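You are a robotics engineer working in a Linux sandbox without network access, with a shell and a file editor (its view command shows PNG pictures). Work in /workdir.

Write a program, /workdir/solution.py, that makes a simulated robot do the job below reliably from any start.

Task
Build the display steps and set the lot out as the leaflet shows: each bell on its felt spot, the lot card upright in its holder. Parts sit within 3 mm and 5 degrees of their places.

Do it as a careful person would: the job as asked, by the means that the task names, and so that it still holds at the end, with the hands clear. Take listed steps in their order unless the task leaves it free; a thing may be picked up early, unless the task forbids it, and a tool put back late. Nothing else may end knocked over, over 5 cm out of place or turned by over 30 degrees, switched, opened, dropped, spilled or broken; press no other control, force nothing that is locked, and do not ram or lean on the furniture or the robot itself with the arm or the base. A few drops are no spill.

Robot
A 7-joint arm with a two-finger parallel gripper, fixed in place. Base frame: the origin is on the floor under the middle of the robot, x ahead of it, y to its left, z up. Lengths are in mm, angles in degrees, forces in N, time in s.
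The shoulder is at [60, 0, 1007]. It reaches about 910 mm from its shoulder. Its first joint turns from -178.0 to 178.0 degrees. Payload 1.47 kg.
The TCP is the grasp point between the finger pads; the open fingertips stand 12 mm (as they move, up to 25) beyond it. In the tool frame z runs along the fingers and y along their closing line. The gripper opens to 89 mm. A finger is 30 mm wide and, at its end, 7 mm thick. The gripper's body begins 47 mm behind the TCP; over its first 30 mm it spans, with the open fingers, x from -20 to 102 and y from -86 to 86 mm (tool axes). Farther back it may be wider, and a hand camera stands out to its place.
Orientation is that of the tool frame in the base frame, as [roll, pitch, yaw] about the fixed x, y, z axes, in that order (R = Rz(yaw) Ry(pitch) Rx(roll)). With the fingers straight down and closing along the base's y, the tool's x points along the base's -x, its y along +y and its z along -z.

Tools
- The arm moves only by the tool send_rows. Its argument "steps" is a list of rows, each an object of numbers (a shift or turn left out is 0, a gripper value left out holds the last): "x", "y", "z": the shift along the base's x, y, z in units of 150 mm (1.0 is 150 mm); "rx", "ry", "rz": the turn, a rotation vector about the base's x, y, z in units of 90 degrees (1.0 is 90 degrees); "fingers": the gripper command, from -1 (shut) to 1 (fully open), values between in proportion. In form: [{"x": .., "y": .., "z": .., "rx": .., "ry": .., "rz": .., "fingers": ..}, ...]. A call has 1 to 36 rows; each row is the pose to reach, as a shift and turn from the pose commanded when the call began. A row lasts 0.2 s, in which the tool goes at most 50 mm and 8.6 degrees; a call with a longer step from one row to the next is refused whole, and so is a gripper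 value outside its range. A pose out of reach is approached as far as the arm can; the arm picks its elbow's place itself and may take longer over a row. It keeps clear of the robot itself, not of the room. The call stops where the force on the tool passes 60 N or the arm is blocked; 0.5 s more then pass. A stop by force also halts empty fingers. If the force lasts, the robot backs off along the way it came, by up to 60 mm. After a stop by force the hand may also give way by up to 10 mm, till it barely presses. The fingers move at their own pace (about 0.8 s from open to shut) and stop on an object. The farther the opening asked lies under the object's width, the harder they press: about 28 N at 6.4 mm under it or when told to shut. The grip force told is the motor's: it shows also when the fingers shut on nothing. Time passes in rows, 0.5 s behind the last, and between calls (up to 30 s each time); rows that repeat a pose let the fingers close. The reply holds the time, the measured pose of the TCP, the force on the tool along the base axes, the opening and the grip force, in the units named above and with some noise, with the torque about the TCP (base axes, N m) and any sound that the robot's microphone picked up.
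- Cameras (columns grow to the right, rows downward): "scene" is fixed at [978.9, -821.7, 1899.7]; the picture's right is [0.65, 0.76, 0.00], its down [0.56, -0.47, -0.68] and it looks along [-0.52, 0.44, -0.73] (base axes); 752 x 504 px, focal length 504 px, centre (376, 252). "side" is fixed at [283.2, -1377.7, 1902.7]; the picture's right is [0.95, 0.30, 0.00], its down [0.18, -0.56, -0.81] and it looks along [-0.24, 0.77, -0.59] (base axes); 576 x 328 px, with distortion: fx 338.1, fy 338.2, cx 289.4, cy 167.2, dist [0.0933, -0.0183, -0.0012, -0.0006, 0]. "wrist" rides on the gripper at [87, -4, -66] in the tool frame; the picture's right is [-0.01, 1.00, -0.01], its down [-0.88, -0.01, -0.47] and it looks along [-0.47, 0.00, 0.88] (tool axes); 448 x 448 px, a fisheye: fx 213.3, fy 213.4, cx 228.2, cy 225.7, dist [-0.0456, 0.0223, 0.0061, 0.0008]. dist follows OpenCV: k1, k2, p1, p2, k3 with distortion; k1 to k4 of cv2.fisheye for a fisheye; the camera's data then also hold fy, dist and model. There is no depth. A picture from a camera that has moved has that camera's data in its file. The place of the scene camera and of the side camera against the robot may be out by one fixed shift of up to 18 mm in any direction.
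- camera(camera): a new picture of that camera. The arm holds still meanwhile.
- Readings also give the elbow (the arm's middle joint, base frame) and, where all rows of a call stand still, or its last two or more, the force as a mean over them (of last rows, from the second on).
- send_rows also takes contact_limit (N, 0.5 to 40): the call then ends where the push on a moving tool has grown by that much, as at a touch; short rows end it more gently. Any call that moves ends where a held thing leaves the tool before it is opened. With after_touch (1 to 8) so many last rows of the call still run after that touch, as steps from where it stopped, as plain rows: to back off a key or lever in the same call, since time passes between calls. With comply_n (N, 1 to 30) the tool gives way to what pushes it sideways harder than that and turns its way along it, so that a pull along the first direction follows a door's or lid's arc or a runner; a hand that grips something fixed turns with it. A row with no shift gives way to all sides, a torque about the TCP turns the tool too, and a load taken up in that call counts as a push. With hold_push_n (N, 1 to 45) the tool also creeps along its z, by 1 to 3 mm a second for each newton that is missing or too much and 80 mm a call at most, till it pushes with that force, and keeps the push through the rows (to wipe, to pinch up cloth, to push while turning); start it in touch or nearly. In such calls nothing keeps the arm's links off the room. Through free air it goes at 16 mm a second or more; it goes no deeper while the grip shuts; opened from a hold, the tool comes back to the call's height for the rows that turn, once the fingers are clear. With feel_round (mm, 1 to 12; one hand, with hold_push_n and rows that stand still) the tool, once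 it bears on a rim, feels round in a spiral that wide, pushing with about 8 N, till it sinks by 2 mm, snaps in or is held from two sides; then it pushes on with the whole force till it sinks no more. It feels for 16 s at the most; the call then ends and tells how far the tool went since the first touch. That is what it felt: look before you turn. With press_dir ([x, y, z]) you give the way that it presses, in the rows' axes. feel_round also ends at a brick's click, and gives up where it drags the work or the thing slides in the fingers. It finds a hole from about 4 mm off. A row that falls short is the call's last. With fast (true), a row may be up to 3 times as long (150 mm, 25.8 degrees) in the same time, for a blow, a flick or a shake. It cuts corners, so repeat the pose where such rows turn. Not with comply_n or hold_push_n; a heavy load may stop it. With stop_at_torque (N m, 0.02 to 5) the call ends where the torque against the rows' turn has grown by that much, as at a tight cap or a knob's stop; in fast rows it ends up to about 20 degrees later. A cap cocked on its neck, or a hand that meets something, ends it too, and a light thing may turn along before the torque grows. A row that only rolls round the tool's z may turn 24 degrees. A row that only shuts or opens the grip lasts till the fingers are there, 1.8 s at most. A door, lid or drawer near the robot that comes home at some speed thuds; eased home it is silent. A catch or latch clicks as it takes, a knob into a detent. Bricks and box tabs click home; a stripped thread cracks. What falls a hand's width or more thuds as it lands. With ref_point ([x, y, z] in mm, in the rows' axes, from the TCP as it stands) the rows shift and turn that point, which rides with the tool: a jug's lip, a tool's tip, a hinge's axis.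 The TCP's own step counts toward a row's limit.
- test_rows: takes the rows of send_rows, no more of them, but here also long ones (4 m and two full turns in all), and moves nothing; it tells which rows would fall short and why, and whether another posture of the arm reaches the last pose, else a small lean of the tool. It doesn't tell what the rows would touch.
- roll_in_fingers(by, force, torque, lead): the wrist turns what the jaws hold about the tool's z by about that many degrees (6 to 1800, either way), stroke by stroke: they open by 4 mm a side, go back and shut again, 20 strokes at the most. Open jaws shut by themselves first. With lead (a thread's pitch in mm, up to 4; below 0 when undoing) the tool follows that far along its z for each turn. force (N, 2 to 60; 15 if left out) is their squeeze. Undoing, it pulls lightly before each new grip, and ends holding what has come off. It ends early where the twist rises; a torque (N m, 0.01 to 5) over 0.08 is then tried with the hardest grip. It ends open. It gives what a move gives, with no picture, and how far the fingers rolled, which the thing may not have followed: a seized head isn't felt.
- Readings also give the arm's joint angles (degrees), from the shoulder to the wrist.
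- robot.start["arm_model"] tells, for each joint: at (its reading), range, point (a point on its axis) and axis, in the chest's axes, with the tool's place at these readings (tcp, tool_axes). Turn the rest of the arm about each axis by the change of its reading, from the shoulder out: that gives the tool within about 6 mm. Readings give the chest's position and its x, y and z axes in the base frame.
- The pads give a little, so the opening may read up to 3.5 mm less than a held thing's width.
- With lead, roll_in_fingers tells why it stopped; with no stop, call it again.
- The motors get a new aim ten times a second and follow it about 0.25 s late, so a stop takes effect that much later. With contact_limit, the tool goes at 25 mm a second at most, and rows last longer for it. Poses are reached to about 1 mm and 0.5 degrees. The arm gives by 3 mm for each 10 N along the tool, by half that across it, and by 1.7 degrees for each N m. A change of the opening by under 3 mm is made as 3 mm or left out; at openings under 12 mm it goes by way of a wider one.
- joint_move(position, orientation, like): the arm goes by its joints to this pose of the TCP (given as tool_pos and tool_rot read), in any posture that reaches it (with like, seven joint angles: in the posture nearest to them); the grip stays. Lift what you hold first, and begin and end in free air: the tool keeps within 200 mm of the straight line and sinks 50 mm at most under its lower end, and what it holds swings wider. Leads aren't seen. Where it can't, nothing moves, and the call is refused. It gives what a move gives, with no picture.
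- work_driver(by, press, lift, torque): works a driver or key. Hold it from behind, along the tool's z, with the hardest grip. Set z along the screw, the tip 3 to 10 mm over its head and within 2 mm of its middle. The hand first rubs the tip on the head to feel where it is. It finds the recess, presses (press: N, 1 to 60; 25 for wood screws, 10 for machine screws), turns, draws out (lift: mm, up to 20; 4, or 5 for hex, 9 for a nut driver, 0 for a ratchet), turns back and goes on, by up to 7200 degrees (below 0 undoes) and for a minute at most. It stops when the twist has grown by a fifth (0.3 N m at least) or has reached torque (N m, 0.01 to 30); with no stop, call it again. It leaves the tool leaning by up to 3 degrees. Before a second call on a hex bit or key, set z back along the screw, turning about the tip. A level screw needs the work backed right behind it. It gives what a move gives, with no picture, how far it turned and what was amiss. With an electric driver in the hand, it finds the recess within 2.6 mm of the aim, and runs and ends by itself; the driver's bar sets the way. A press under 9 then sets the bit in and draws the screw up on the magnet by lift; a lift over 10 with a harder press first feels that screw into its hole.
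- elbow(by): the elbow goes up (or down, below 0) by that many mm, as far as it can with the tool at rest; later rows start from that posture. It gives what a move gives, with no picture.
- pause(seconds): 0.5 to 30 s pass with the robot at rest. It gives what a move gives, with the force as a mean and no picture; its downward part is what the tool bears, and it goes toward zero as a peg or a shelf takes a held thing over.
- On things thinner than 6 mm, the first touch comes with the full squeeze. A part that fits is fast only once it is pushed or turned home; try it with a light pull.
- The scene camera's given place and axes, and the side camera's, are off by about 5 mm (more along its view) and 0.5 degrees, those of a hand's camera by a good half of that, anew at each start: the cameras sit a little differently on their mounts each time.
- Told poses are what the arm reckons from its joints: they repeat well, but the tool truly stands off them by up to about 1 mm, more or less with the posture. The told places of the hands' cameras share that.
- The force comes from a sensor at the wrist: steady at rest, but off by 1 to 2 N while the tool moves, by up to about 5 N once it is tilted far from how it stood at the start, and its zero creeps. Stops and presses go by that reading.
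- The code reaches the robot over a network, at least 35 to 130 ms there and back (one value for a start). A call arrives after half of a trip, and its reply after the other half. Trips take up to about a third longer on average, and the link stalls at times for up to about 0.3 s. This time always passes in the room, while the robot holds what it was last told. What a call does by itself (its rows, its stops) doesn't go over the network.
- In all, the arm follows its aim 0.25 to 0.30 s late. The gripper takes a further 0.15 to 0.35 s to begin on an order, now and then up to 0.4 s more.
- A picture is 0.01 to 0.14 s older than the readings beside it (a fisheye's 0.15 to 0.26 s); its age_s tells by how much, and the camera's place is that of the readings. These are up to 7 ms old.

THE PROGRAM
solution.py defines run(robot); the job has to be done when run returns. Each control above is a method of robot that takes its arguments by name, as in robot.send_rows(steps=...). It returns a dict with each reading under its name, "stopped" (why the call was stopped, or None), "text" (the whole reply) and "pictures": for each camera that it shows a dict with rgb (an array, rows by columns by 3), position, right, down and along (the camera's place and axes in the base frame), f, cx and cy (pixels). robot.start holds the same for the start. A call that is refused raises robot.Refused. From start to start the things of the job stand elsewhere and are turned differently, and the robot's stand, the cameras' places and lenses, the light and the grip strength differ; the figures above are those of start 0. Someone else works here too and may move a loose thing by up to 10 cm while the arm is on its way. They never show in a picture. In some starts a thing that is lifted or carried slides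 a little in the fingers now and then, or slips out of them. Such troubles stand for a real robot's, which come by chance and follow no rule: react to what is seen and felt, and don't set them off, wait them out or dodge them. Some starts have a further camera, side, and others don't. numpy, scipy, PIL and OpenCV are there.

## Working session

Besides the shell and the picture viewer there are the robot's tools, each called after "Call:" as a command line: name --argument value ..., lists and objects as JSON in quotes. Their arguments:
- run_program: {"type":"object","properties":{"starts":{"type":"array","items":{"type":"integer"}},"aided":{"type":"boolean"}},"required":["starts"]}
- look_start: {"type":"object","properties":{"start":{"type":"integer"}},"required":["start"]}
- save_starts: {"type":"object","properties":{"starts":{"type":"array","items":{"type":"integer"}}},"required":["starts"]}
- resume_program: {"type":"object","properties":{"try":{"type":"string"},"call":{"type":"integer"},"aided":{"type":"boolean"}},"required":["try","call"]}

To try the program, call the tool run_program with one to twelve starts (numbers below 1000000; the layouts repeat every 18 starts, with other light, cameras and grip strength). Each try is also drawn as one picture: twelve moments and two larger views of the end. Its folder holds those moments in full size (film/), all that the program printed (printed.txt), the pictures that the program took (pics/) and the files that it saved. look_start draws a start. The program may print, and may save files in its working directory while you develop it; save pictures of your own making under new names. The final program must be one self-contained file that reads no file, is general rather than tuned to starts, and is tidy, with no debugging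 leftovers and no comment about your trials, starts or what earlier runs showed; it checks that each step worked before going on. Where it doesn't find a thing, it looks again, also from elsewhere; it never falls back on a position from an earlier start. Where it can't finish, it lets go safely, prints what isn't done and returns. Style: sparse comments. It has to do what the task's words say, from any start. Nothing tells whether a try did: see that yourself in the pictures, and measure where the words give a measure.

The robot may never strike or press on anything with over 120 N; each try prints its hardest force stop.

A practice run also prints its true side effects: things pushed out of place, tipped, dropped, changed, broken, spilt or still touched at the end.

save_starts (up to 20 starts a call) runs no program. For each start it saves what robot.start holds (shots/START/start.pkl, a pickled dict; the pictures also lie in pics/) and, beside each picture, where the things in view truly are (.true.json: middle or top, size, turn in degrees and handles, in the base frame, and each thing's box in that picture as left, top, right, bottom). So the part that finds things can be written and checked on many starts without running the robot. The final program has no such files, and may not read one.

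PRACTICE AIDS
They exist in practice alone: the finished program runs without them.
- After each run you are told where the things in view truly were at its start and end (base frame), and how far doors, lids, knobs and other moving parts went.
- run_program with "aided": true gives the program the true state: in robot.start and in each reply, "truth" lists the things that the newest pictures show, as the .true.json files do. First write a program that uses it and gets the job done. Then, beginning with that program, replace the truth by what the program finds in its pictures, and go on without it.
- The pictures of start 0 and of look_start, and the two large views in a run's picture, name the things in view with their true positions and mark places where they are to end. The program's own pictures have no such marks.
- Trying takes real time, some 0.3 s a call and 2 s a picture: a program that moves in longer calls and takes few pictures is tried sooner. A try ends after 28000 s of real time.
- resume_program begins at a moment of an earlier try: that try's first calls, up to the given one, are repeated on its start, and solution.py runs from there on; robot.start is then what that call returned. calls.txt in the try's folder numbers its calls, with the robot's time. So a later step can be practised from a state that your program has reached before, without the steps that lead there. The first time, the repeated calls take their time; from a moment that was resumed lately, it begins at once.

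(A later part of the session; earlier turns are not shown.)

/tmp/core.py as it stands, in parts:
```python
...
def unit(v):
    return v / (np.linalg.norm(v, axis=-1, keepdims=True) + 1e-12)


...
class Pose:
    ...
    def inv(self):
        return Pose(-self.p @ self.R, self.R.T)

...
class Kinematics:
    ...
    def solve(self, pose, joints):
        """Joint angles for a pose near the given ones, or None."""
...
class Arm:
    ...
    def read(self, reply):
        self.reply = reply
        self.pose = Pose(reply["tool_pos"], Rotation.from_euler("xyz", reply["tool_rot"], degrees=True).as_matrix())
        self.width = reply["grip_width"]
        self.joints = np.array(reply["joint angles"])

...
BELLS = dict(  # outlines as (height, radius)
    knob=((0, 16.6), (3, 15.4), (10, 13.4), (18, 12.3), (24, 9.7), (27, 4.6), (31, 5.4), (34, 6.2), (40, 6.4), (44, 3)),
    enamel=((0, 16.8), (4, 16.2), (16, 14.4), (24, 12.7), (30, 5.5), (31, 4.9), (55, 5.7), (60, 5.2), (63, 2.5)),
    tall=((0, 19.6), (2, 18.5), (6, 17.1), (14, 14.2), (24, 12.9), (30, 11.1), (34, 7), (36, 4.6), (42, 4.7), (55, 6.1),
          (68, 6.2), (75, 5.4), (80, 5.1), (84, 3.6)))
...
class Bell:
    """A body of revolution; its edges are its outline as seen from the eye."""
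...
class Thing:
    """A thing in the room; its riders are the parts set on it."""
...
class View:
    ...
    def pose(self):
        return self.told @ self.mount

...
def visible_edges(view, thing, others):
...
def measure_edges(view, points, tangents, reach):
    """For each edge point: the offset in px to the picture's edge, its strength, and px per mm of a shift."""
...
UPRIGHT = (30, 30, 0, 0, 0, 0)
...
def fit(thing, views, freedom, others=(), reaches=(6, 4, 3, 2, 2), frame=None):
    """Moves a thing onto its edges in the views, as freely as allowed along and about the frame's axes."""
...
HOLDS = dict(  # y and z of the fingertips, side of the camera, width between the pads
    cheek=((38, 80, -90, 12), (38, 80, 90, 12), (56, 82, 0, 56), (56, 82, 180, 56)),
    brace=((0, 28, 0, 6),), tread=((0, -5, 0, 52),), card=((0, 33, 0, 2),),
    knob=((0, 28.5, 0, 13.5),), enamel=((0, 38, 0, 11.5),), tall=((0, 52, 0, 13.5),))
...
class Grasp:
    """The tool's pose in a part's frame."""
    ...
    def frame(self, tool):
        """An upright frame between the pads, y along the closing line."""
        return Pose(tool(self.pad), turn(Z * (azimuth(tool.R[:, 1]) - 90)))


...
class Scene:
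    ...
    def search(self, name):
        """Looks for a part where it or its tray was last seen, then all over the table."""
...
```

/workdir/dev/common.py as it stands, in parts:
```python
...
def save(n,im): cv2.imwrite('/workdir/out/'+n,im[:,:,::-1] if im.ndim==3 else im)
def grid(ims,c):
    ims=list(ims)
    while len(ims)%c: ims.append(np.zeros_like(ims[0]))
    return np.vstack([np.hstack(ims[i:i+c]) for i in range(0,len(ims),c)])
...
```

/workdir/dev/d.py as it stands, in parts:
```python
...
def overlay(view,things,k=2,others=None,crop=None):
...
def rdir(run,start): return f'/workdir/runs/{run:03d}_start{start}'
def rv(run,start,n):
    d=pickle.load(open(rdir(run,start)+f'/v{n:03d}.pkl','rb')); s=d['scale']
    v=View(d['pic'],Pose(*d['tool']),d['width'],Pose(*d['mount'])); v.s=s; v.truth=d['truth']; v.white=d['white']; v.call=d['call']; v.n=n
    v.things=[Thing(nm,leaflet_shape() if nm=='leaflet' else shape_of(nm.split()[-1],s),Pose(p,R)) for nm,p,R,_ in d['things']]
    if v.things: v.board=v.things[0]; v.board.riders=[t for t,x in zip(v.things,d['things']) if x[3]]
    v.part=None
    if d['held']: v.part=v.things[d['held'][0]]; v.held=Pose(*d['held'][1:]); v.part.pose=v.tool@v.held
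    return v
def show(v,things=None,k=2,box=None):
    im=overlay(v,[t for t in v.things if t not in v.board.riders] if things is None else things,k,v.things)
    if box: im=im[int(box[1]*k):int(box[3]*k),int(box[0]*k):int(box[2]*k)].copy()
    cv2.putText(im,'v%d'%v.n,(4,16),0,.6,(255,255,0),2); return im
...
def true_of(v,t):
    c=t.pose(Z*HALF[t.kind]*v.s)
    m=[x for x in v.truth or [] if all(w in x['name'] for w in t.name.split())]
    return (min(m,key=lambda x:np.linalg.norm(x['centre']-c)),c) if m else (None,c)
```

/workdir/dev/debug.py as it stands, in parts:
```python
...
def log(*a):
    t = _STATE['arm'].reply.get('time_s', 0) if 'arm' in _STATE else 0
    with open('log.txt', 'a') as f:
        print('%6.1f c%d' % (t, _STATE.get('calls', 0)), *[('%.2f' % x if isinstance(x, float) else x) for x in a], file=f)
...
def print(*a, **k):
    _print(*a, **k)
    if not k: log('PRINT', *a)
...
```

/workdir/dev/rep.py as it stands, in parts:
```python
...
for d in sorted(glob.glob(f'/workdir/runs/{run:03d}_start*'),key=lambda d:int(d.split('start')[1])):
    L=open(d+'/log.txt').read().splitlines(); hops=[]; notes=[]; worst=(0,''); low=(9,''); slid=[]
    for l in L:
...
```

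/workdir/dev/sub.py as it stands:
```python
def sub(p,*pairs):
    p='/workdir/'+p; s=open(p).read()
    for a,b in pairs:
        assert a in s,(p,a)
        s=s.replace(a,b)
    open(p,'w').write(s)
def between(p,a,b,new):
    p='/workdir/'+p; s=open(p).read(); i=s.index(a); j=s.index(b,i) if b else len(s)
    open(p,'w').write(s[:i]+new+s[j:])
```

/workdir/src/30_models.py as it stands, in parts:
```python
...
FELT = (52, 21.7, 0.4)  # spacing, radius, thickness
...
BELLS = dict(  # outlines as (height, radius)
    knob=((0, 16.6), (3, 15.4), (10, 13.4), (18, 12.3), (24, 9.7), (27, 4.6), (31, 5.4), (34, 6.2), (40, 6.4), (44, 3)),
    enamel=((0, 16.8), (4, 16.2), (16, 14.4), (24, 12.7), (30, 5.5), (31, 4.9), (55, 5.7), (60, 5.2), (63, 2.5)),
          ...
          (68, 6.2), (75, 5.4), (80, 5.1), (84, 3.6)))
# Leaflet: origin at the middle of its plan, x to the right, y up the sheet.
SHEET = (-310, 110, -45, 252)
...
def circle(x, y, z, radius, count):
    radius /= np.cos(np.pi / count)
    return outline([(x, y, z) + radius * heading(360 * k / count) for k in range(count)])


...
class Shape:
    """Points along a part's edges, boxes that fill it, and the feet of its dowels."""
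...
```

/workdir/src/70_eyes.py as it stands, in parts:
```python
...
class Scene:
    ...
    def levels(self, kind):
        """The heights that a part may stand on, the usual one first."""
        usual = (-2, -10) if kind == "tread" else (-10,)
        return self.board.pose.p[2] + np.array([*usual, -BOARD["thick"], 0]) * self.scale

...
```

View /workdir/out/a.png

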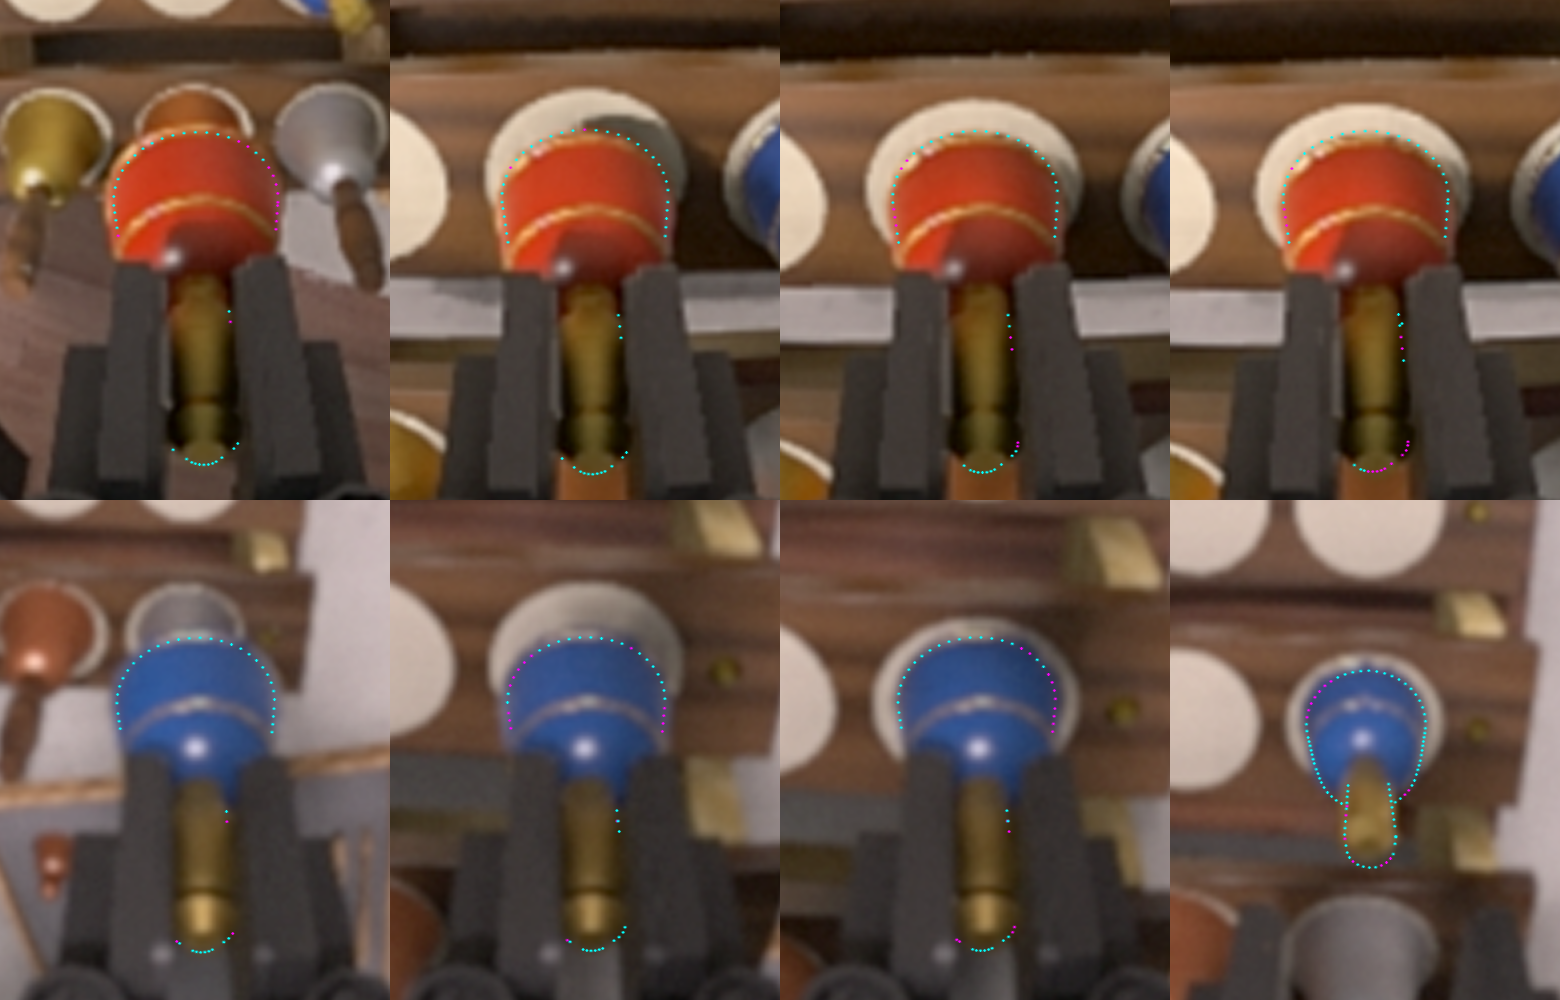

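```bash
cd /workdir/dev && cat refine.py | head -80; cat > t20.py <<'E'
from d import *
import re,collections
S=[1,3,5,6,9,11,12,13,14,15,16,17]
R=collections.defaultdict(list)
for st in S:
    L=open(rdir(13,st)+'/log.txt').read().splitlines()
    for i,l in enumerate(L):
        m=re.search(r'held v(\d+) (\w+ )?(\w+) \d',l)
        if m and m[3]!='card':
            n=int(m[1]); v=rv(13,st,n); w=rv(13,st,n+1)
            first='pick' in L[i-2]
            if first:
                t,c=true_of(v,v.part)
                if t: R[m[3],'taken'].append(np.r_[(t['centre']-c)@Grasp(m[3],HOLDS[m[3]][0],0,1).frame(v.tool).R,t['tilt']])
                u=rv(13,st,n-1); p=u.things[v.things.index(v.part)]; t,c=true_of(u,p)
                if t: R[m[3],'pre'].append(np.r_[(t['centre']-c)@Grasp(m[3],HOLDS[m[3]][0],0,1).frame(u.tool).R,t['tilt']])
for k in sorted(R): a=np.array(R[k]); print(k,len(a),np.median(a,0),a.std(0),np.abs(a).max(0))
E
python3 t20.py
```

```text
import d, copy, sys
from d import *
G=d.__dict__
G['EX']=dict(tray=-10.,rail=-2.,brace_z=47.,brace_tray=-10.,card_tray=-10.,card_z=2.)
PAR=[('BOARD','half_y',None),('BOARD','thick',None),('BOARD','holder_y',None)]+[('BOARD',k,j) for k,n in (('holder',3),('slot',2),('mortise',2),('mortise_y',2)) for j in range(n)]+\
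 [(k,None,None) for k in ('SPAN','CHEEK_X','CHEEK_Y','HOLE','SLOT')]+[(k,None,j) for k,n in (('RISERS',3),('STEPS',3),('DOWELS',3),('DOWEL',2),('NOTCH',3),('BRACE',3),('TREAD',3),('FELT',3),('CARD',3)) for j in range(n)]+[('EX',k,None) for k in G['EX']]
def get(p):
    x=G[p[0]] if p[1] is None else G[p[0]][p[1]]
    return x if p[2] is None else x[p[2]]
def put(p,val):
    h,k=(G,p[0]) if p[1] is None else (G[p[0]],p[1])
    h[k]=val if p[2] is None else tuple(val if j==p[2] else x for j,x in enumerate(h[k]))
for p in PAR: put(p,get(p)+0.0137)
def layout(kind,s,n):
    g=G; E=g['EX']
    if kind!='board': return [(kind,Pose(Z*s*E[dict(cheek='tray',tread='rail',brace='brace_tray',card='card_tray')[kind]]))]
    L=[('board',(0,0,0))]+[('cheek',(x*g['SPAN'],g['CHEEK_Y'],-g['TENON'])) for x in(-1,1)]+[('brace',(0,g['CHEEK_Y']+np.mean(g['NOTCH'][:2]),E['brace_z']))]+[('tread',(0,y+g['CHEEK_Y'],z-g['TENON'])) for y,z in zip(g['DOWELS'],g['STEPS'])]
    return [(k,Pose(np.array(p)*s)) for k,p in L[:n+1]]
class Sc:  # unit-scale shape, scaled
    def __init__(s,sh,k): s.__dict__=dict(sh.__dict__); s.points=sh.points*k; s.boxes=sh.boxes*k; s.dowels=sh.dowels*k; s.scale=k
    seen_from=Shape.seen_from; hides=Shape.hides
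runs=eval(sys.argv[1]); R=[]
for run,i in runs:
    V=[rv(run,i,n) for n in range(nviews(run,i)) if n<72 or n>nviews(run,i)-14]; m=V[-1].mount; s=V[-1].s; groups=[]
    for v in V: v.mount=m; v.rgb=v.smooth
    B=V[10].board.pose
    groups.append(dict(kind='board',pose=B,views=[(v,0) for v in V[3:9]]))
    for a,v in enumerate(V[10:],10):
        if v.part and not V[a-1].part and v.part.kind not in BELLS:
            groups.append(dict(kind=v.part.kind,pose=Pose(np.r_[v.part.pose.p[:2],B.p[2]],v.part.pose.R),views=[(u,0) for u in V[a-2:a+1]]+[(u,0) for u in V[a-5:a-2] if u.width>85],idx=v.part.pose.p))
        elif not v.part and len(v.board.riders)<7 and (run,i)!=(9,10) and V[a-2].part and not V[a-1].part:
            n=len(v.board.riders)+1
            if n<7: groups.append(dict(kind='board',pose=v.board.pose,views=[(V[a-1],n),(v,n)]))
    R.append(dict(m=m,s=s,groups=groups,id=i)); del V
def edges(g,s,v,n,shapes):
    ts=[Thing(k,Sc(shapes[k],s),g['pose']@p) for k,p in layout(g['kind'],s,n)]; ts[0].riders=ts[1:]
    oth=ts if g['kind']=='board' else [t for t in v.things if np.linalg.norm(t.pose.p-g['idx'])>15 and t.kind!='leaflet']
    return ts,oth
def raw(ts,v): return [t.pose(t.shape.seen_from(t.pose.inv(v.pose.p),v.focal[0])[0]) for t in ts]
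KS=('board','cheek','brace','tread','card')
for it,reach in enumerate((5,4,3,3,2,2)):
    base={k:shape_of(k,1) for k in KS}; pert=[]
    for p in PAR:
        x=get(p); put(p,x+1e-6); pert.append({k:shape_of(k,1) for k in KS}); put(p,x)
    H=np.eye(len(PAR))*4; bvec=np.zeros(len(PAR)); back=[]; sup=[]
    for r in R:
        nl=7+4*len(r['groups']); rows=[]
        for gi,g in enumerate(r['groups']):
            for v,n in g['views']:
                ts,oth=edges(g,r['s'],v,n,base); P,Tg=visible_edges(v,ts[0],oth)
                if not len(P): continue
                A=np.vstack(raw(ts,v)); lut={tuple(q):j for j,q in enumerate(A.round(5))}; idx=[lut.get(tuple(q),0) for q in P.round(5)]
                o,st,gain=measure_edges(v,P,Tg,reach); J=np.zeros((len(P),len(PAR)+nl))
                for j,p in enumerate(PAR):
                    x=get(p); put(p,x+1e-6); A2=np.vstack(raw(edges(g,r['s'],v,n,pert[j])[0],v)); put(p,x)
                    if len(A2)==len(A): J[:,j]=((A2-A)[idx]/1e-6*gain).sum(1)
                e=v.pose; arm=P-g['pose'].p; L=J[:,len(PAR):]
                L[:,0]=(arm*gain).sum(1); L[:,1:4]=-gain@e.R; L[:,4:7]=-np.radians(np.cross(P-e.p,gain))@e.R
                L[:,7+4*gi:10+4*gi]=gain; L[:,10+4*gi]=np.radians(np.cross(arm,gain))[:,2]
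                if gi: L[:,9]=gain[:,2]
                rows.append(np.c_[J,o,st/(1+(o/(reach/2.5))**2)**2]); sup.append((st*np.exp(-(o/1.2)**2)).mean())
        rows=np.vstack(rows); J,o,w=rows[:,:-2],rows[:,-2],rows[:,-1]
        N=J.T@(J*w[:,None]); b=J.T@(w*o); k=len(PAR)
        sp=np.r_[.1,3,3,3,.4,.4,.4,np.tile([9,9,.08,9],len(r['groups']))]; sp[9]=9
        gone=np.zeros(nl); gone[13::4]=[g['pose'].p[2]-r['groups'][0]['pose'].p[2] for g in r['groups'][1:]]
        D=np.linalg.inv(N[k:,k:]+np.diag(sp**-2.)); bl=b[k:]-gone/sp**2
        H+=N[:k,:k]-N[:k,k:]@D@N[k:,:k]; bvec+=b[:k]-N[:k,k:]@D@bl; back.append((D,bl,N[k:,:k]))
    dp=np.linalg.solve(H,bvec)*(it>0)
    for p,x in zip(PAR,dp): put(p,get(p)+x)
    for r,(D,bl,C) in zip(R,back):
        x=D@(bl-C@dp); r['s']*=1+x[0]; m=r['m']; m.p,m.R=m(x[1:4]),m.R@turn(x[4:7]); r['dm']=r.get('dm',0)+x[:7]
        for gi,g in enumerate(r['groups']): g['pose']=Pose(g['pose'].p+x[7+4*gi:10+4*gi]+Z*x[9]*(gi>0),turn(Z*x[10+4*gi])@g['pose'].R)
    print(it,np.mean(sup),flush=True)
sd=np.sqrt(np.diag(np.linalg.inv(H))); last=None
for p,e in zip(PAR,sd):
    print(('' if p[:2]==last else '| %s '%(p[1] or p[0]))+'%.2f%s'%(get(p),'?' if e>.15 else ''),end=' '); last=p[:2]
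print()
for r in R: print(r['id'],'%.4f'%r['s'],r['dm']*[100,1,1,1,1,1,1])
('brace', 'pre') 12 [ 0.23 -0.06  0.19  0.  ] [0.59 0.51 0.23 0.  ] [1.21 1.05 0.73 0.  ]
('brace', 'taken') 12 [ 0.24 -0.2   0.37  0.  ] [0.42 0.49 0.81 0.  ] [1.11 1.19 2.2  0.  ]
('cheek', 'pre') 24 [-0.13  0.01  0.63  0.  ] [0.45 0.48 0.4  0.  ] [1.03 1.08 1.   0.  ]
('cheek', 'taken') 24 [-0.21 -0.01  0.38  0.  ] [0.63 0.47 2.08 0.98] [2.12 1.63 7.36 4.  ]
('enamel', 'pre') 36 [ 0.34 -0.08  0.44  0.  ] [0.5  0.5  0.34 0.  ] [1.34 1.14 1.04 0.  ]
('enamel', 'taken') 36 [-0.56 -0.05  0.45  0.  ] [0.6  0.42 0.71 0.  ] [2.01 1.01 2.67 0.  ]
('knob', 'pre') 35 [0.08 0.06 0.71 0.  ] [0.52 0.49 0.33 0.17] [1.15 1.05 1.13 1.  ]
('knob', 'taken') 35 [0.43 0.03 0.31 0.  ] [0.49 0.41 0.38 0.23] [1.51 0.82 1.41 1.  ]
('tall', 'pre') 36 [-0.07  0.23  0.44  0.  ] [0.51 0.54 0.45 0.31] [1.08 1.38 1.31 1.  ]
('tall', 'taken') 36 [ 0.13 -0.07  0.55  0.  ] [0.45 0.49 1.53 0.31] [1.02 1.18 6.98 1.  ]
('tread', 'pre') 36 [ 0.23 -0.07  0.5   0.  ] [0.56 0.58 0.32 0.  ] [1.41 1.4  1.29 0.  ]
('tread', 'taken') 36 [ 0.12 -0.    0.5   0.  ] [0.47 0.4  1.87 0.  ] [1.33 0.71 5.28 0.  ]
```

```bash
cd /workdir/dev && cat > refb.py <<'E'
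import d,re,sys
from d import *
S=[1,3,5,6,9,11,12,13,14,15,16,17]; kind=sys.argv[1]; G=[]
for st in S:
    L=open(rdir(13,st)+'/log.txt').read().splitlines(); last=None; final=None
    for l in L:
        m=re.search(r'confirm v(\d+) board',l)
        if m: last=int(m[1])
        if 'sits3' in l and final is None: final=[rv(13,st,last-k) for k in (2,1,0)]
    if final:
        for v in final: fit(v.board,[v],(30,30,.1,0,0,20),v.things)
    for i,l in enumerate(L):
        m=re.search(r'confirm v(\d+) (\w+ %s) True'%kind,l)
        if m and i+1<len(L) and (' pick ' in L[i+1] or 'sits1' in L[i+1]):
            n=int(m[1])
            if ' pick ' in L[i+1]:
                V=[rv(13,st,k) for k in (n-1,n,n+1)]; t=[t for t in V[2].things if t.name==m[2]][0]; G.append((t,V,[x for x in V[2].things if x is not t],1))
            else:
                v=rv(13,st,n); fit(v.board,[v],(30,30,.1,0,0,20),v.things); t=[t for t in v.things if t.name==m[2]][0]; V=[v]
                for u in final or []:
                    import copy; u=copy.copy(u); c=v.board.pose@u.board.pose.inv; u.told=c@u.told; u.tool=c@u.tool; u.oth=[Thing(x.name,x.shape,c@x.pose) for x in u.things if x.name!=t.name]; V.append(u)
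                G.append((t,V,[x for x in v.things if x is not t],0))
prof=np.array(eval(sys.argv[2]) if len(sys.argv)>2 else BELLS[kind],float); K=len(prof); lev=0
for it,reach in enumerate((4,4,3,3,3,2,2,2)):
    d.BELLS[kind]=prof; H=np.diag(np.r_[np.ones(K)*30,np.ones(K)*3,1]); H[0,0]=1e9; b=np.zeros(2*K+1); back=[]; sup=[]
    for t,V,oth,tray in G:
        s=V[0].s; t.shape=Bell(kind,s); rows=[]
        for v in V:
            P,Tg=visible_edges(v,t,getattr(v,'oth',oth))
            if not len(P): continue
            o,st,gain=measure_edges(v,P,Tg,reach); l=(P-t.pose.p)/s; out=unit(l*[1,1,0])
            W=np.array([np.interp(l[:,2],prof[:,0],e) for e in np.eye(K)]).T
            rows.append(np.c_[W*gain[:,2:]*s,W*(gain*out).sum(1)[:,None]*s,gain[:,2]*tray,gain[:,:2],o,st/(1+(o/(reach/2.5))**2)**2]); sup.append((st*np.exp(-(o/1.2)**2)).mean())
        rows=np.vstack(rows); J,o,w=rows[:,:-2],rows[:,-2],rows[:,-1]; N=J.T@(J*w[:,None]); c=J.T@(w*o); D=np.linalg.inv(N[-2:,-2:]+np.eye(2)*.1)
        H+=N[:-2,:-2]-N[:-2,-2:]@D@N[-2:,:-2]; b+=c[:-2]-N[:-2,-2:]@D@c[-2:]; back.append((D,c[-2:],N[-2:,:-2]))
    dp=np.linalg.solve(H,b)*(it>0); prof=prof+dp[:-1].reshape(2,K).T; lev+=dp[-1]
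    for k in range(1,K): prof[k,0]=max(prof[k,0],prof[k-1,0]+.3)
    for (t,V,_,tray),(D,c,C) in zip(G,back): t.pose=t.pose+np.r_[D@(c-C@dp),dp[-1]*tray]
    if it in(1,7): print(kind,it,'%.3f'%np.mean(sup))
print(kind,[tuple(x) for x in prof.round(1).tolist()],lev)
ims=[overlay(v,[t],k,oth,(260,400)) for t,V,oth,tray in G[:8] if tray for v,k in zip(V[1:],(4,3))]
save(kind+'.png',np.hstack(ims[:6]))
E
nproc; for k in knob enamel tall; do OMP_NUM_THREADS=1 python3 refb.py $k & done; wait; python3 -c "
from d import *
save('a.png',np.vstack([cv2.imread('../out/%s.png'%k)[:,:,::-1] for k in BELLS]))"
```

```text
2
knob 1 0.720
knob 7 0.750
knob [(-0.0, 16.6), (3.1, 15.4), (10.0, 13.7), (18.2, 12.1), (24.0, 10.3), (27.0, 4.2), (31.0, 5.5), (34.1, 6.5), (40.2, 6.5), (43.5, 3.5)] 0.727145429941439
tall 1 0.725
tall 7 0.762
tall [(0.0, 19.4), (2.0, 18.6), (6.0, 17.0), (13.7, 14.5), (24.2, 12.9), (30.0, 11.3), (34.1, 7.6), (36.0, 4.6), (41.8, 4.5), (55.5, 6.3), (67.3, 6.4), (75.0, 5.1), (80.4, 5.1), (83.7, 4.1)] 1.1940095190511582
enamel 1 0.733
enamel 7 0.778
enamel [(-0.0, 16.8), (3.7, 16.8), (16.1, 14.2), (22.7, 13.1), (30.0, 5.3), (31.0, 5.0), (54.6, 5.9), (59.1, 5.6), (63.5, 2.9)] 0.0949490181915369
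```

View /workdir/out/a.png

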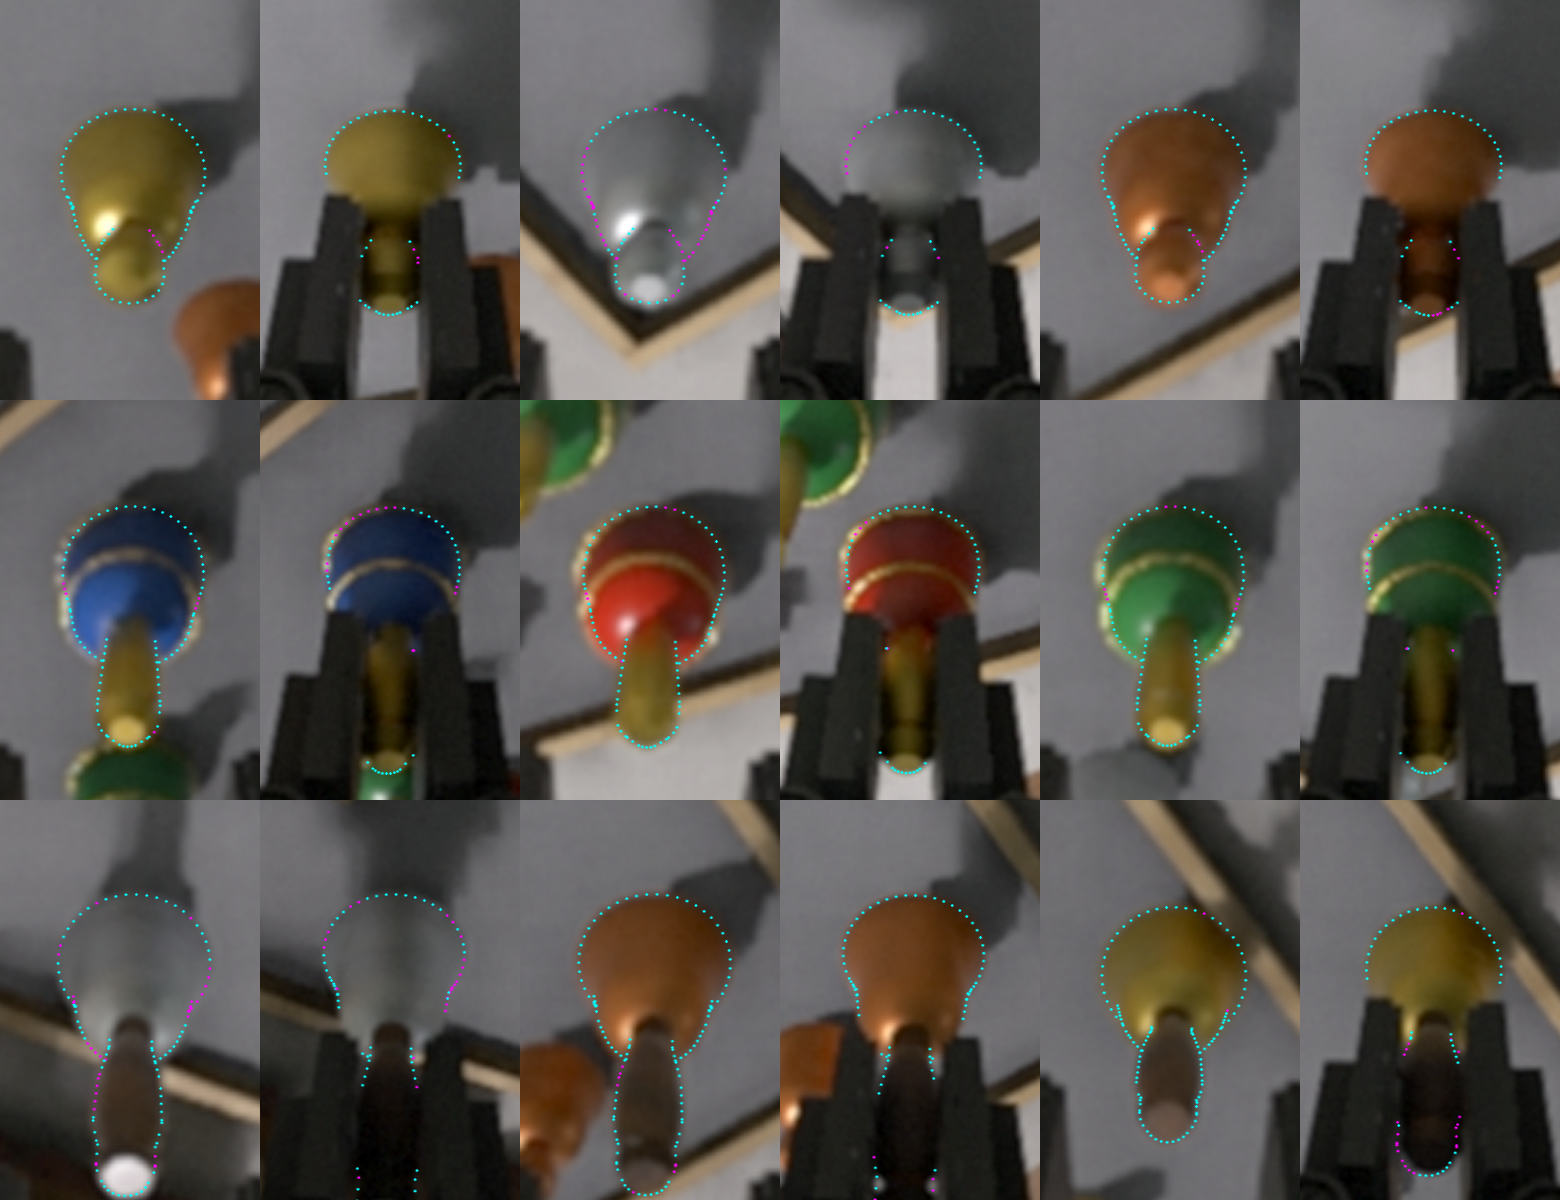

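```bash
cd /workdir/dev && python3 - <<'E'
from sub import *
between('src/30_models.py','    knob=((0, 16.6)','# Leaflet','''    knob=((0, 16.6), (3, 15.4), (10, 13.7), (18, 12.1), (24, 10.3), (27, 4.2), (31, 5.5), (34, 6.5), (40, 6.5), (43.5, 3.5)),
    enamel=((0, 16.9), (3.7, 16.8), (16, 14.3), (22.7, 13.2), (30, 5.3), (31, 5), (54.6, 5.9), (59, 5.6), (63.5, 2.9)),
    tall=((0, 19.4), (2, 18.6), (6, 17), (14, 14.4), (24, 12.9), (30, 11.3), (34, 7.6), (36, 4.6), (42, 4.5), (55.5, 6.3),
          (67, 6.4), (75, 5.1), (80.4, 5.1), (83.7, 4.1)))
''')
sub('src/70_eyes.py',('usual = (-2, -10) if kind == "tread" else (-10,)','usual = (-1.8, -9.6) if kind == "tread" else (-9.6,)'))
E
cat > t21.py <<'E'
from d import *
import re,collections
S=[1,3,5,6,9,11,12,13,14,15,16,17]
R=collections.defaultdict(list)
for st in S:
    L=open(rdir(13,st)+'/log.txt').read().splitlines()
    for i,l in enumerate(L[:-1]):
        m=re.search(r'confirm v(\d+) (\w+ (\w+)) True',l)
        if m and 'sits1' in L[i+1]:
            v=rv(13,st,int(m[1])); p=[t for t in v.things if t.name==m[2]][0]; seat=v.board.pose.inv@p.pose
            F=Grasp('knob',HOLDS['knob'][0],0,1).frame(v.tool).R
            fit(v.board,[v],(30,30,.1,0,0,20),v.things,(8,6,4,3,2,2)); fit(p,[v],UPRIGHT,v.things,(8,6,4,3,2,2)); e=p.pose.p-v.board.pose(seat.p)
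            felt=Thing('felt',Shape(circle(0,0,0,FELT[1],40),[((-1,-1,-2),(1,1,-1))],v.s),v.board.pose@seat); q=fit(felt,[v],UPRIGHT,v.things,(3,2,2)); e2=p.pose.p-felt.pose.p
            tb=true_of(v,p)[0]; tr=min([x for x in v.truth if 'tread' in x['name']],key=lambda x:abs(x['foot_top_z'][1]-tb['foot_top_z'][0])); B=[x for x in v.truth if 'board' in x['name']]
            if not B: continue
            c=np.array(tb['centre']); t1=c-tr['centre']-v.board.pose.R@(X*seat.p); t2=c-B[0]['centre']-v.board.pose.R@seat.p
            R[m[3]].append(np.r_[[(a@F)[:2] for a in (e,e2,t1,t2)]])
for k in R:
    a=np.array(R[k]); print(k,'true vs tread',a[:,2].mean(0),a[:,2].std(0),np.hypot(*a[:,2].T).max().round(1),'vs board',a[:,3].mean(0),a[:,3].std(0))
    for j in (0,1): print('   meas',j,*[f'{(a[:,j]-a[:,t]).mean(0)} {(a[:,j]-a[:,t]).std(0)}' for t in (2,3)])
E
python3 t21.py
```

```text
tall true vs tread [ 0.42 -0.  ] [0.78 0.71] 2.2 vs board [-0.08 -0.1 ] [0.76 0.66]
   meas 0 [-0.33  0.03] [0.53 0.5 ] [0.17 0.13] [0.51 0.46]
   meas 1 [-0.09 -0.06] [1.05 0.62] [0.42 0.03] [1.25 0.56]
enamel true vs tread [-0.04  0.08] [1.05 0.81] 3.0 vs board [-0.25  0.09] [1.04 0.62]
   meas 0 [-0.4  -0.18] [0.6  0.49] [-0.2  -0.18] [0.49 0.45]
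   meas 1 [-0.16 -0.02] [0.53 0.51] [ 0.04 -0.02] [0.52 0.57]
knob true vs tread [0.38 0.11] [0.8  0.68] 3.0 vs board [0.17 0.2 ] [0.7  0.65]
   meas 0 [-0.32 -0.2 ] [0.51 0.57] [-0.11 -0.29] [0.45 0.49]
   meas 1 [-0.26 -0.19] [0.41 0.4 ] [-0.05 -0.29] [0.72 0.68]
```

```bash
cd /workdir/runs && f(){ grep -v "board True" $1/log.txt | awk -v a=$2 -v b=$3 '{c=substr($2,2)+0} c>=a&&c<=b' | cut -c8-110; }; echo ST1; grep -v "board True" 013_start1/log.txt | grep cheek | cut -c8-110| sed -n 2,60p; echo ST12; f 013_start12 570 700 | grep card | sed -n '1,14p;40,60p'
```

```text
ST1
c44   confirm v13 cheek True 0.73 [0.43 0.22 0.  ] 0.07
c47   confirm v14 cheek True 0.78 [ 0.34 -0.28 -0.01] -0.25
c52 pick cheek w -0.03 lean 30 side 180 [-0.4 -0.1  0.5]
c58   held v16 cheek 0.49 [-0.3 -0.  -5.2] [ 0.  -0.6 -0.6] w 54.10 lag [-0.54  0.11] SLID
c62   held v17 cheek 0.55 [-0.6 -0.3 -4.4] [ 0.  -0.7 -0.7] w 54.10 lag [-0.23 -0.24] SLID
c64 touch cheek [ 0.4 -0.1 22.9] 
c67   held v18 cheek 0.58 [ 0.6  0.5 -9.2] [ 0.  -0.1 -0.8] w 54.10 lag [-0.44 -0.38] SLID
c69 touch cheek [-0.2 -0.3 17.7] 
c72 touch cheek [ 0.7  0.5 17.9] 
c75 touch cheek [-0.7  0.1 19. ] 
c78   held v19 cheek 0.59 [ 0.9  0.6 -8.8] [ 0.1 -0.4 -1. ] w 53.70 lag [-0.19 -0.42] SLID
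c80 touch cheek [ 0.2 -0.8 17.9] 
c83 touch cheek [ 0.1  0.6 17.6] 
c86 touch cheek [ 0.2  0.  17.8] 
c89   held v20 cheek 0.62 [ 0.8  0.8 -9.4] [ 0.1 -0.5 -0.9] w 53.70 lag [-0.65  0.21] SLID
c91 touch cheek [-0.2 -0.1 17.2] 
c94 touch cheek [-0.  -0.3 17.2] 
c97 touch cheek [-0.   0.4 16.4] 
c100   held v21 cheek 0.67 [ 0.2  0.4 -7.5] [ 0.  -0.6 -0.7] w 53.70 lag [-0.03  0.1 ] SLID
c102 touch cheek [-0.2 -0.3 20.1] 
c105 touch cheek [ 0.2 -0.5 19.2] 
c108 touch cheek [-0.6  0.6 19. ] 
c111   held v22 cheek 0.70 [ 0.2  0.4 -7.9] [ 0.  -0.8 -0.7] w 53.70 lag [-0.18  0.46] SLID
c113 touch cheek [ 0.7  0.3 17.9] 
c116 touch cheek [ 0.1  0.1 18.1] 
c119 touch cheek [-0.3 -0.5 17.8] 
c122   held v23 cheek 0.69 [ 0.2  0.3 -7.4] [ 0.  -0.8 -0.7] w 53.70 lag [-0.23  0.5 ] SLID
c124 touch cheek [-0.4  0.3 18.8] 
c127 touch cheek [ 0.3  0.4 18.4] 
c130 touch cheek [-0.1 -0.1 18.2] 
c133   held v24 cheek 0.71 [ 0.1  0.3 -7.6] [ 0.  -0.9 -0.6] w 53.70 lag [-0.02 -0.49] SLID
c135 touch cheek [ 0.7 -0.1 17.5] 
c138 touch cheek [-0.3 -0.1 18.4] 
c141 touch cheek [ 0.1  0.3 18.3] 
c144   held v25 cheek 0.72 [ 0.1  0.2 -7.1] [ 0.  -0.9 -0.6] w 53.70 lag [-0.56 -0.71] SLID
c146 touch cheek [ 0.1 -0.2 18.5] 
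c149 touch cheek [-0.3 -0.3  6.8] 
c151   held v26 cheek 0.76 [ 0.   0.1 -7. ] [ 0.  -1.2 -0.6] w 53.70 lag [-0.2 -0.3] SLID
c155   confirm v27 cheek True 0.71 [-0.13  0.09  0.  ] -0.07
c155 sits1 cheek True 0.71 [-0.1 -0.1  0. ] 0.00
c165 spot v30 cheek cheek 0.69 [ 783. -128.  751.]
c169   confirm v31 cheek True 0.69 [ 0.39  0.83 -0.02] -0.29
c172   confirm v32 cheek True 0.72 [ 0.11 -0.35  0.  ] -0.02
c177 pick cheek w 0.24 lean 20 side 90 [0.1 0.1 0.3]
c183   held v34 cheek 0.78 [ 0.2 -0.  -0.5] [ 0.  -0.1 -0.1] w 11.20 lag [-0.23 -0.52] 
c187   held v35 cheek 0.84 [ 0.4  0.1 -0.3] [ 0.   0.  -0.2] w 11.20 lag [ 0.34 -0.31] 
c189 touch cheek [ 0.6 -0.2  5.9] 
c191   held v36 cheek 0.87 [ 0.3 -0.1 -0.6] [ 0.  -0.2 -0.2] w 11.20 lag [-0.1  0. ] 
c195   confirm v37 cheek True 0.82 [0.01 0.03 0.01] -0.07
c195 sits1 cheek True 0.82 [-0.  0.  0.] 0.00
ST12
c570 pick card w 0.18 lean 25 side 0 [-0.5  0.1 -0.2]
c576   held v130 card 0.43 [ 0. -0.  0.] [ 0.  0. -0.] w 2.10 lag [ 0.09 -0.03] 
c580   held v131 card 0.56 [0.  0.3 0. ] [ 0.   0.  -0.1] w 2.10 lag [ 4.15 -1.14] 
c582 touch card [ 5.5  1.9 29.9] 
c585   held v132 card 0.72 [-0.   0.1 -0. ] [ 0. -0. -0.] w 2.10 lag [1.3  0.94] 
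c587 touch card [ 0.5 -0.2 27.2] 
c590 touch card [ 2.2  2.2 26.8] 
c593 touch card [ 0.8 -0.4 26.9] 
c596   held v133 card 0.48 [-0.   0.7 -0. ] [ 0.  -0.  -0.1] w 2.10 lag [0.27 0.61] 
c598 touch card [ 0.5  0.5 27. ] 
c601 touch card [-0.2 -0.4 26.6] 
c604 touch card [ 0.3 -0.  27. ] 
c607   held v134 card 0.64 [-0.  -0.2  0. ] [0. 0. 0.] w 2.10 lag [-0.25  0.55] 
c609 touch card [-1.   0.7 25.9] 
c683   held v142 card 0.90 [0.  0.1 0. ] [ 0.  0. -0.] w 2.10 lag [-0.07  0.16] 
c685 touch card [-0.2 -0.2  5.9] 
c687   held v143 card 0.76 [-0.  0. -0.] [ 0. -0. -0.] w 2.10 lag [0. 0.] 
c693 sits1 card True 0.83 [ 1.1 -0.3  0. ] 3.43
```

```bash
cd /workdir/runs && sed -n '573p;577,582p;673,675p;680,681p' 013_start12/replies.txt | cut -c1-520 | sed 's/| wrist_torque[^|]*//; s/| joints allow[^|]*//; s/| finger_force[^|]*//'; for s in 13 16 5; do echo ST$s; grep -v "board True" 013_start$s/log.txt | grep card | cut -c8-100 | (head -12; ) ; grep card 013_start$s/log.txt | tail -5| cut -c8-100; done
```

```text
573 send_rows {} time_s: 708.7 | tool_pos: [319.0, 355.0, 1032.9] | tool_rot: [-179.9, -25.0, 18.1] | contact_force: [0.4, -0.7, -0.1] | grip_width: 2.1 | joint angles: [60.5, -21.4, 0.1, 134.2, -21.6, 50.3, 54.0] 
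577 send_rows {} time_s: 713.7 | tool_pos: [361.2, 211.2, 1032.9] | tool_rot: [-179.8, -25.2, 55.4] | contact_force: [0.1, -0.6, -0.1] | grip_width: 2.1 | joint angles: [30.2, -39.8, -0.4, 148.5, 13.9, 49.2, -32.7] 
578 send_rows {} time_s: 716.9 | tool_pos: [365.3, 209.7, 848.0] | tool_rot: [179.7, -25.5, 55.3] | contact_force: [-2.1, -9.2, 20.4] | grip_width: 2.1 | joint angles: [48.0, -17.0, -12.3, 165.5, 32.8, 8.4, -51.3] 
579 pause {'seconds': 0.5} time_s: 718.0 | tool_pos: [365.3, 210.0, 848.0] | tool_rot: [179.7, -25.5, 55.4] | contact_force: [-1.6, -8.1, 19.8] | mean force: [-1.87, -8.35, 19.83] | grip_width: 2.1 | joint angles: [48.1, -17.0, -12.3, 165.5, 32.9, 8.3, -51.4]
580 camera {'camera': 'wrist'} taken
581 send_rows {} time_s: 719.4 | tool_pos: [362.2, 214.0, 843.5] | tool_rot: [179.6, -25.8, 55.6] | contact_force: [-0.9, -1.5, 21.7] | grip_width: 2.1 | joint angles: [51.1, -16.1, -13.6, 165.7, 35.6, 6.4, -52.9] 
582 send_rows {'contact_limit': 6} time_s: 720.5 | tool_pos: [362.5, 214.2, 842.4] | tool_rot: [179.6, -25.9, 55.7] | contact_force: [0.4, -0.9, 0.4] | grip_width: 2.1 | joint angles: [52.0, -15.8, -14.4, 165.6, 36.4, 6.2, -53.8] | stopped in row 3: the force on the tool changed by as much as was asked; the commanded pose now lies on the row's line, as far along as the tool got
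673 camera {'camera': 'wrist'} taken
674 pause {'seconds': 0.5} time_s: 805.2 | tool_pos: [359.9, 213.4, 845.1] | tool_rot: [-179.7, -25.2, 54.7] | contact_force: [0.2, -0.9, 0.1] | mean force: [0.22, -0.93, 0.02] | grip_width: 2.1 | joint angles: [49.0, -16.9, -12.1, 165.8, 33.3, 8.1, -50.2]
675 send_rows {} time_s: 807.0 | tool_pos: [359.6, 213.6, 915.0] | tool_rot: [-179.7, -25.2, 54.7] | contact_force: [0.5, -0.6, 0.4] | grip_width: 2.1 | joint angles: [34.9, -30.3, -1.9, 162.7, 19.8, 25.5, -38.0] 
680 send_rows {} time_s: 812.0 | tool_pos: [361.8, 211.6, 1042.2] | tool_rot: [-179.7, -25.2, 54.7] | contact_force: [0.3, -0.6, 0.3] | grip_width: 2.1 | joint angles: [30.1, -39.9, -0.3, 147.1, 13.5, 50.6, -31.6] 
681 send_rows {} time_s: 815.2 | tool_pos: [362.0, 212.1, 849.5] | tool_rot: [-179.8, -24.9, 55.0] | contact_force: [0.2, -0.8, 0.0] | grip_width: 2.1 | joint angles: [46.4, -17.7, -10.5, 165.5, 31.1, 9.8, -49.1] 
ST13
c566 spot v129 card card 0.82 [422. 452. 751.]
c570   confirm v130 card True 0.59 [ 0.06 -0.21 -0.  ] -0.08
c573   confirm v131 card True 0.66 [-0.3   0.47  0.  ] -0.49
c578 pick card w 0.04 lean 25 side 0 [0.3 0.3 0.9]
c584   held v133 card 0.83 [ 0.  -0.3  0. ] [0. 0. 0.] w 2.00 lag [0.06 1.11] 
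c588   held v134 card 0.78 [ 0.  -0.4 -0. ] [-0.  -0.   0.1] w 2.00 lag [0.13 0.11] 
c590 touch card [-0.1  0.  14.7] 
c593   held v135 card 0.78 [ 0.  -0.3 -0. ] [ 0. -0.  0.] w 2.00 lag [0.1  0.02] 
c595 touch card [-0.1  0.1 15.5] 
c598 touch card [ 0.6  0.6 15.6] 
c601 touch card [ 0.  -0.9 15.5] 
c604   held v136 card 0.81 [-0.  -0.3 -0. ] [ 0.  -0.   0.1] w 2.00 lag [-0.55 -0.11] 
c691   held v145 card 0.76 [-0.  -0.4 -0. ] [-0.   0.   0.1] w 2.00 lag [-0.04 -0.48] 
c693 touch card [-0.8 -0.1  5.8] 
c695   held v146 card 0.76 [-0. -0. -0.] [-0.  0.  0.] w 2.00 lag [0.2 0.1] 
c701 sits1 card True 0.85 [-0.1  0.1  0. ] 1.29
c717 sits3 card True 0.58 [ 0.6 -0.3  0. ] 2.93
ST16
c599 spot v138 card card 0.65 [313. 443. 753.]
c604   confirm v139 card True 0.78 [-1.01 -1.02 -0.  ] -1.66
c607   confirm v140 card True 0.76 [ 0.09  0.29 -0.01] 0.57
c612 pick card w 0.15 lean 30 side 0 [0.4 0.1 0.1]
c618   held v142 card 0.78 [ 0.  -0.1 -0. ] [-0. -0.  0.] w 2.00 lag [-0.15  0.09] 
c622   held v143 card 0.75 [-0.  -0.3 -0. ] [-0.  -0.   0.1] w 2.00 lag [-0.73  0.42] 
c624 touch card [ 0.6  0.9 15.3] 
c627   held v144 card 0.77 [-0.  -0.5 -0. ] [-0.  -0.   0.1] w 2.00 lag [-0.72 -1.16] 
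c629 touch card [-0.3 -0.2 15. ] 
c632 touch card [-0.4 -0.1 15.2] 
c635 touch card [-0.  -0.3 15. ] 
c638   held v145 card 0.72 [ 0.  -0.9 -0. ] [-0.  -0.   0.2] w 2.00 lag [-0.12 -0.06] 
c693   held v150 card 0.66 [-0.  -0.5 -0. ] [-0.  -0.   0.1] w 2.00 lag [-0.2  -0.27] 
c695 touch card [-0.   0.2  6. ] 
c697   held v151 card 0.77 [-0.  -0.2 -0. ] [-0. -0.  0.] w 2.00 lag [0. 0.] 
c703 sits1 card True 0.82 [ 0.8 -0.1  0. ] 0.82
c719 sits3 card True 0.65 [-0.7 -0.3  0. ] 2.90
ST5
c575 spot v126 card card 0.78 [323. 431. 739.]
c581   confirm v127 card True 0.77 [-0.91 -0.    0.  ] -1.12
c584   confirm v128 card True 0.72 [-0.17  0.18  0.01] 0.05
c589 pick card w 0.22 lean 0 side 0 [-0.   0.2 -0.4]
c595   held v130 card 0.80 [-0.  -0.3 -0. ] [-0.  -0.   0.1] w 2.20 lag [ 0.32 -0.12] 
c599   held v131 card 0.82 [-0.  -0.4 -0. ] [-0.  -0.   0.1] w 2.20 lag [-0.69 -0.11] 
c601 touch card [ 0.1 -0.2 16.1] 
c604   held v132 card 0.72 [ 0.  -0.5  0. ] [-0.   0.   0.1] w 2.20 lag [-0.3   0.64] 
c606 touch card [ 0.4  0.1 16.3] 
c609 touch card [-0.7  0.5 16.4] 
c612 touch card [ 0.6 -0.7 16.6] 
c615   held v133 card 0.86 [ 0.  -0.3  0. ] [-0.  0.  0.] w 2.20 lag [-0.46  0.93] 
c615   held v133 card 0.86 [ 0.  -0.3  0. ] [-0.  0.  0.] w 2.20 lag [-0.46  0.93] 
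c617 touch card [-0.2  0.8  6.4] 
c619   held v134 card 0.78 [ 0.  -0.1  0. ] [ 0.  0. -0.] w 2.20 lag [0. 0.] 
c625 sits1 card True 0.79 [1. 0. 0.] 0.40
c641 sits3 card True 0.62 [-0.2 -0.3  0. ] 3.44
```

```bash
cd /workdir/dev && cat > t22.py <<'E'
from d import *
import sys
ims=[]
for run,st,n in eval(sys.argv[1]):
    v=rv(run,st,n); w=rv(run,st,n+1)
    if v.part and w.part: v.part.pose=v.tool@w.held
    if v.part:
        t,c=true_of(v,v.part)
        if t: print(st,n,(t['centre']-c)@Grasp('knob',HOLDS['knob'][0],0,1).frame(v.tool).R,t['tilt'],round(v.part.pose.tilt,1))
    ims.append(show(v,None,2,(94,100,354,380)))
save('a.png',grid(ims,3))
E
python3 t22.py "[(13,1,16),(13,1,17),(13,12,130),(13,12,131),(13,12,133),(13,12,142)]"
```

```text
1 16 [-0.22  1.67 -2.13] 3 0.6
1 17 [ 0.3   1.35 -2.86] 3 0.1
```

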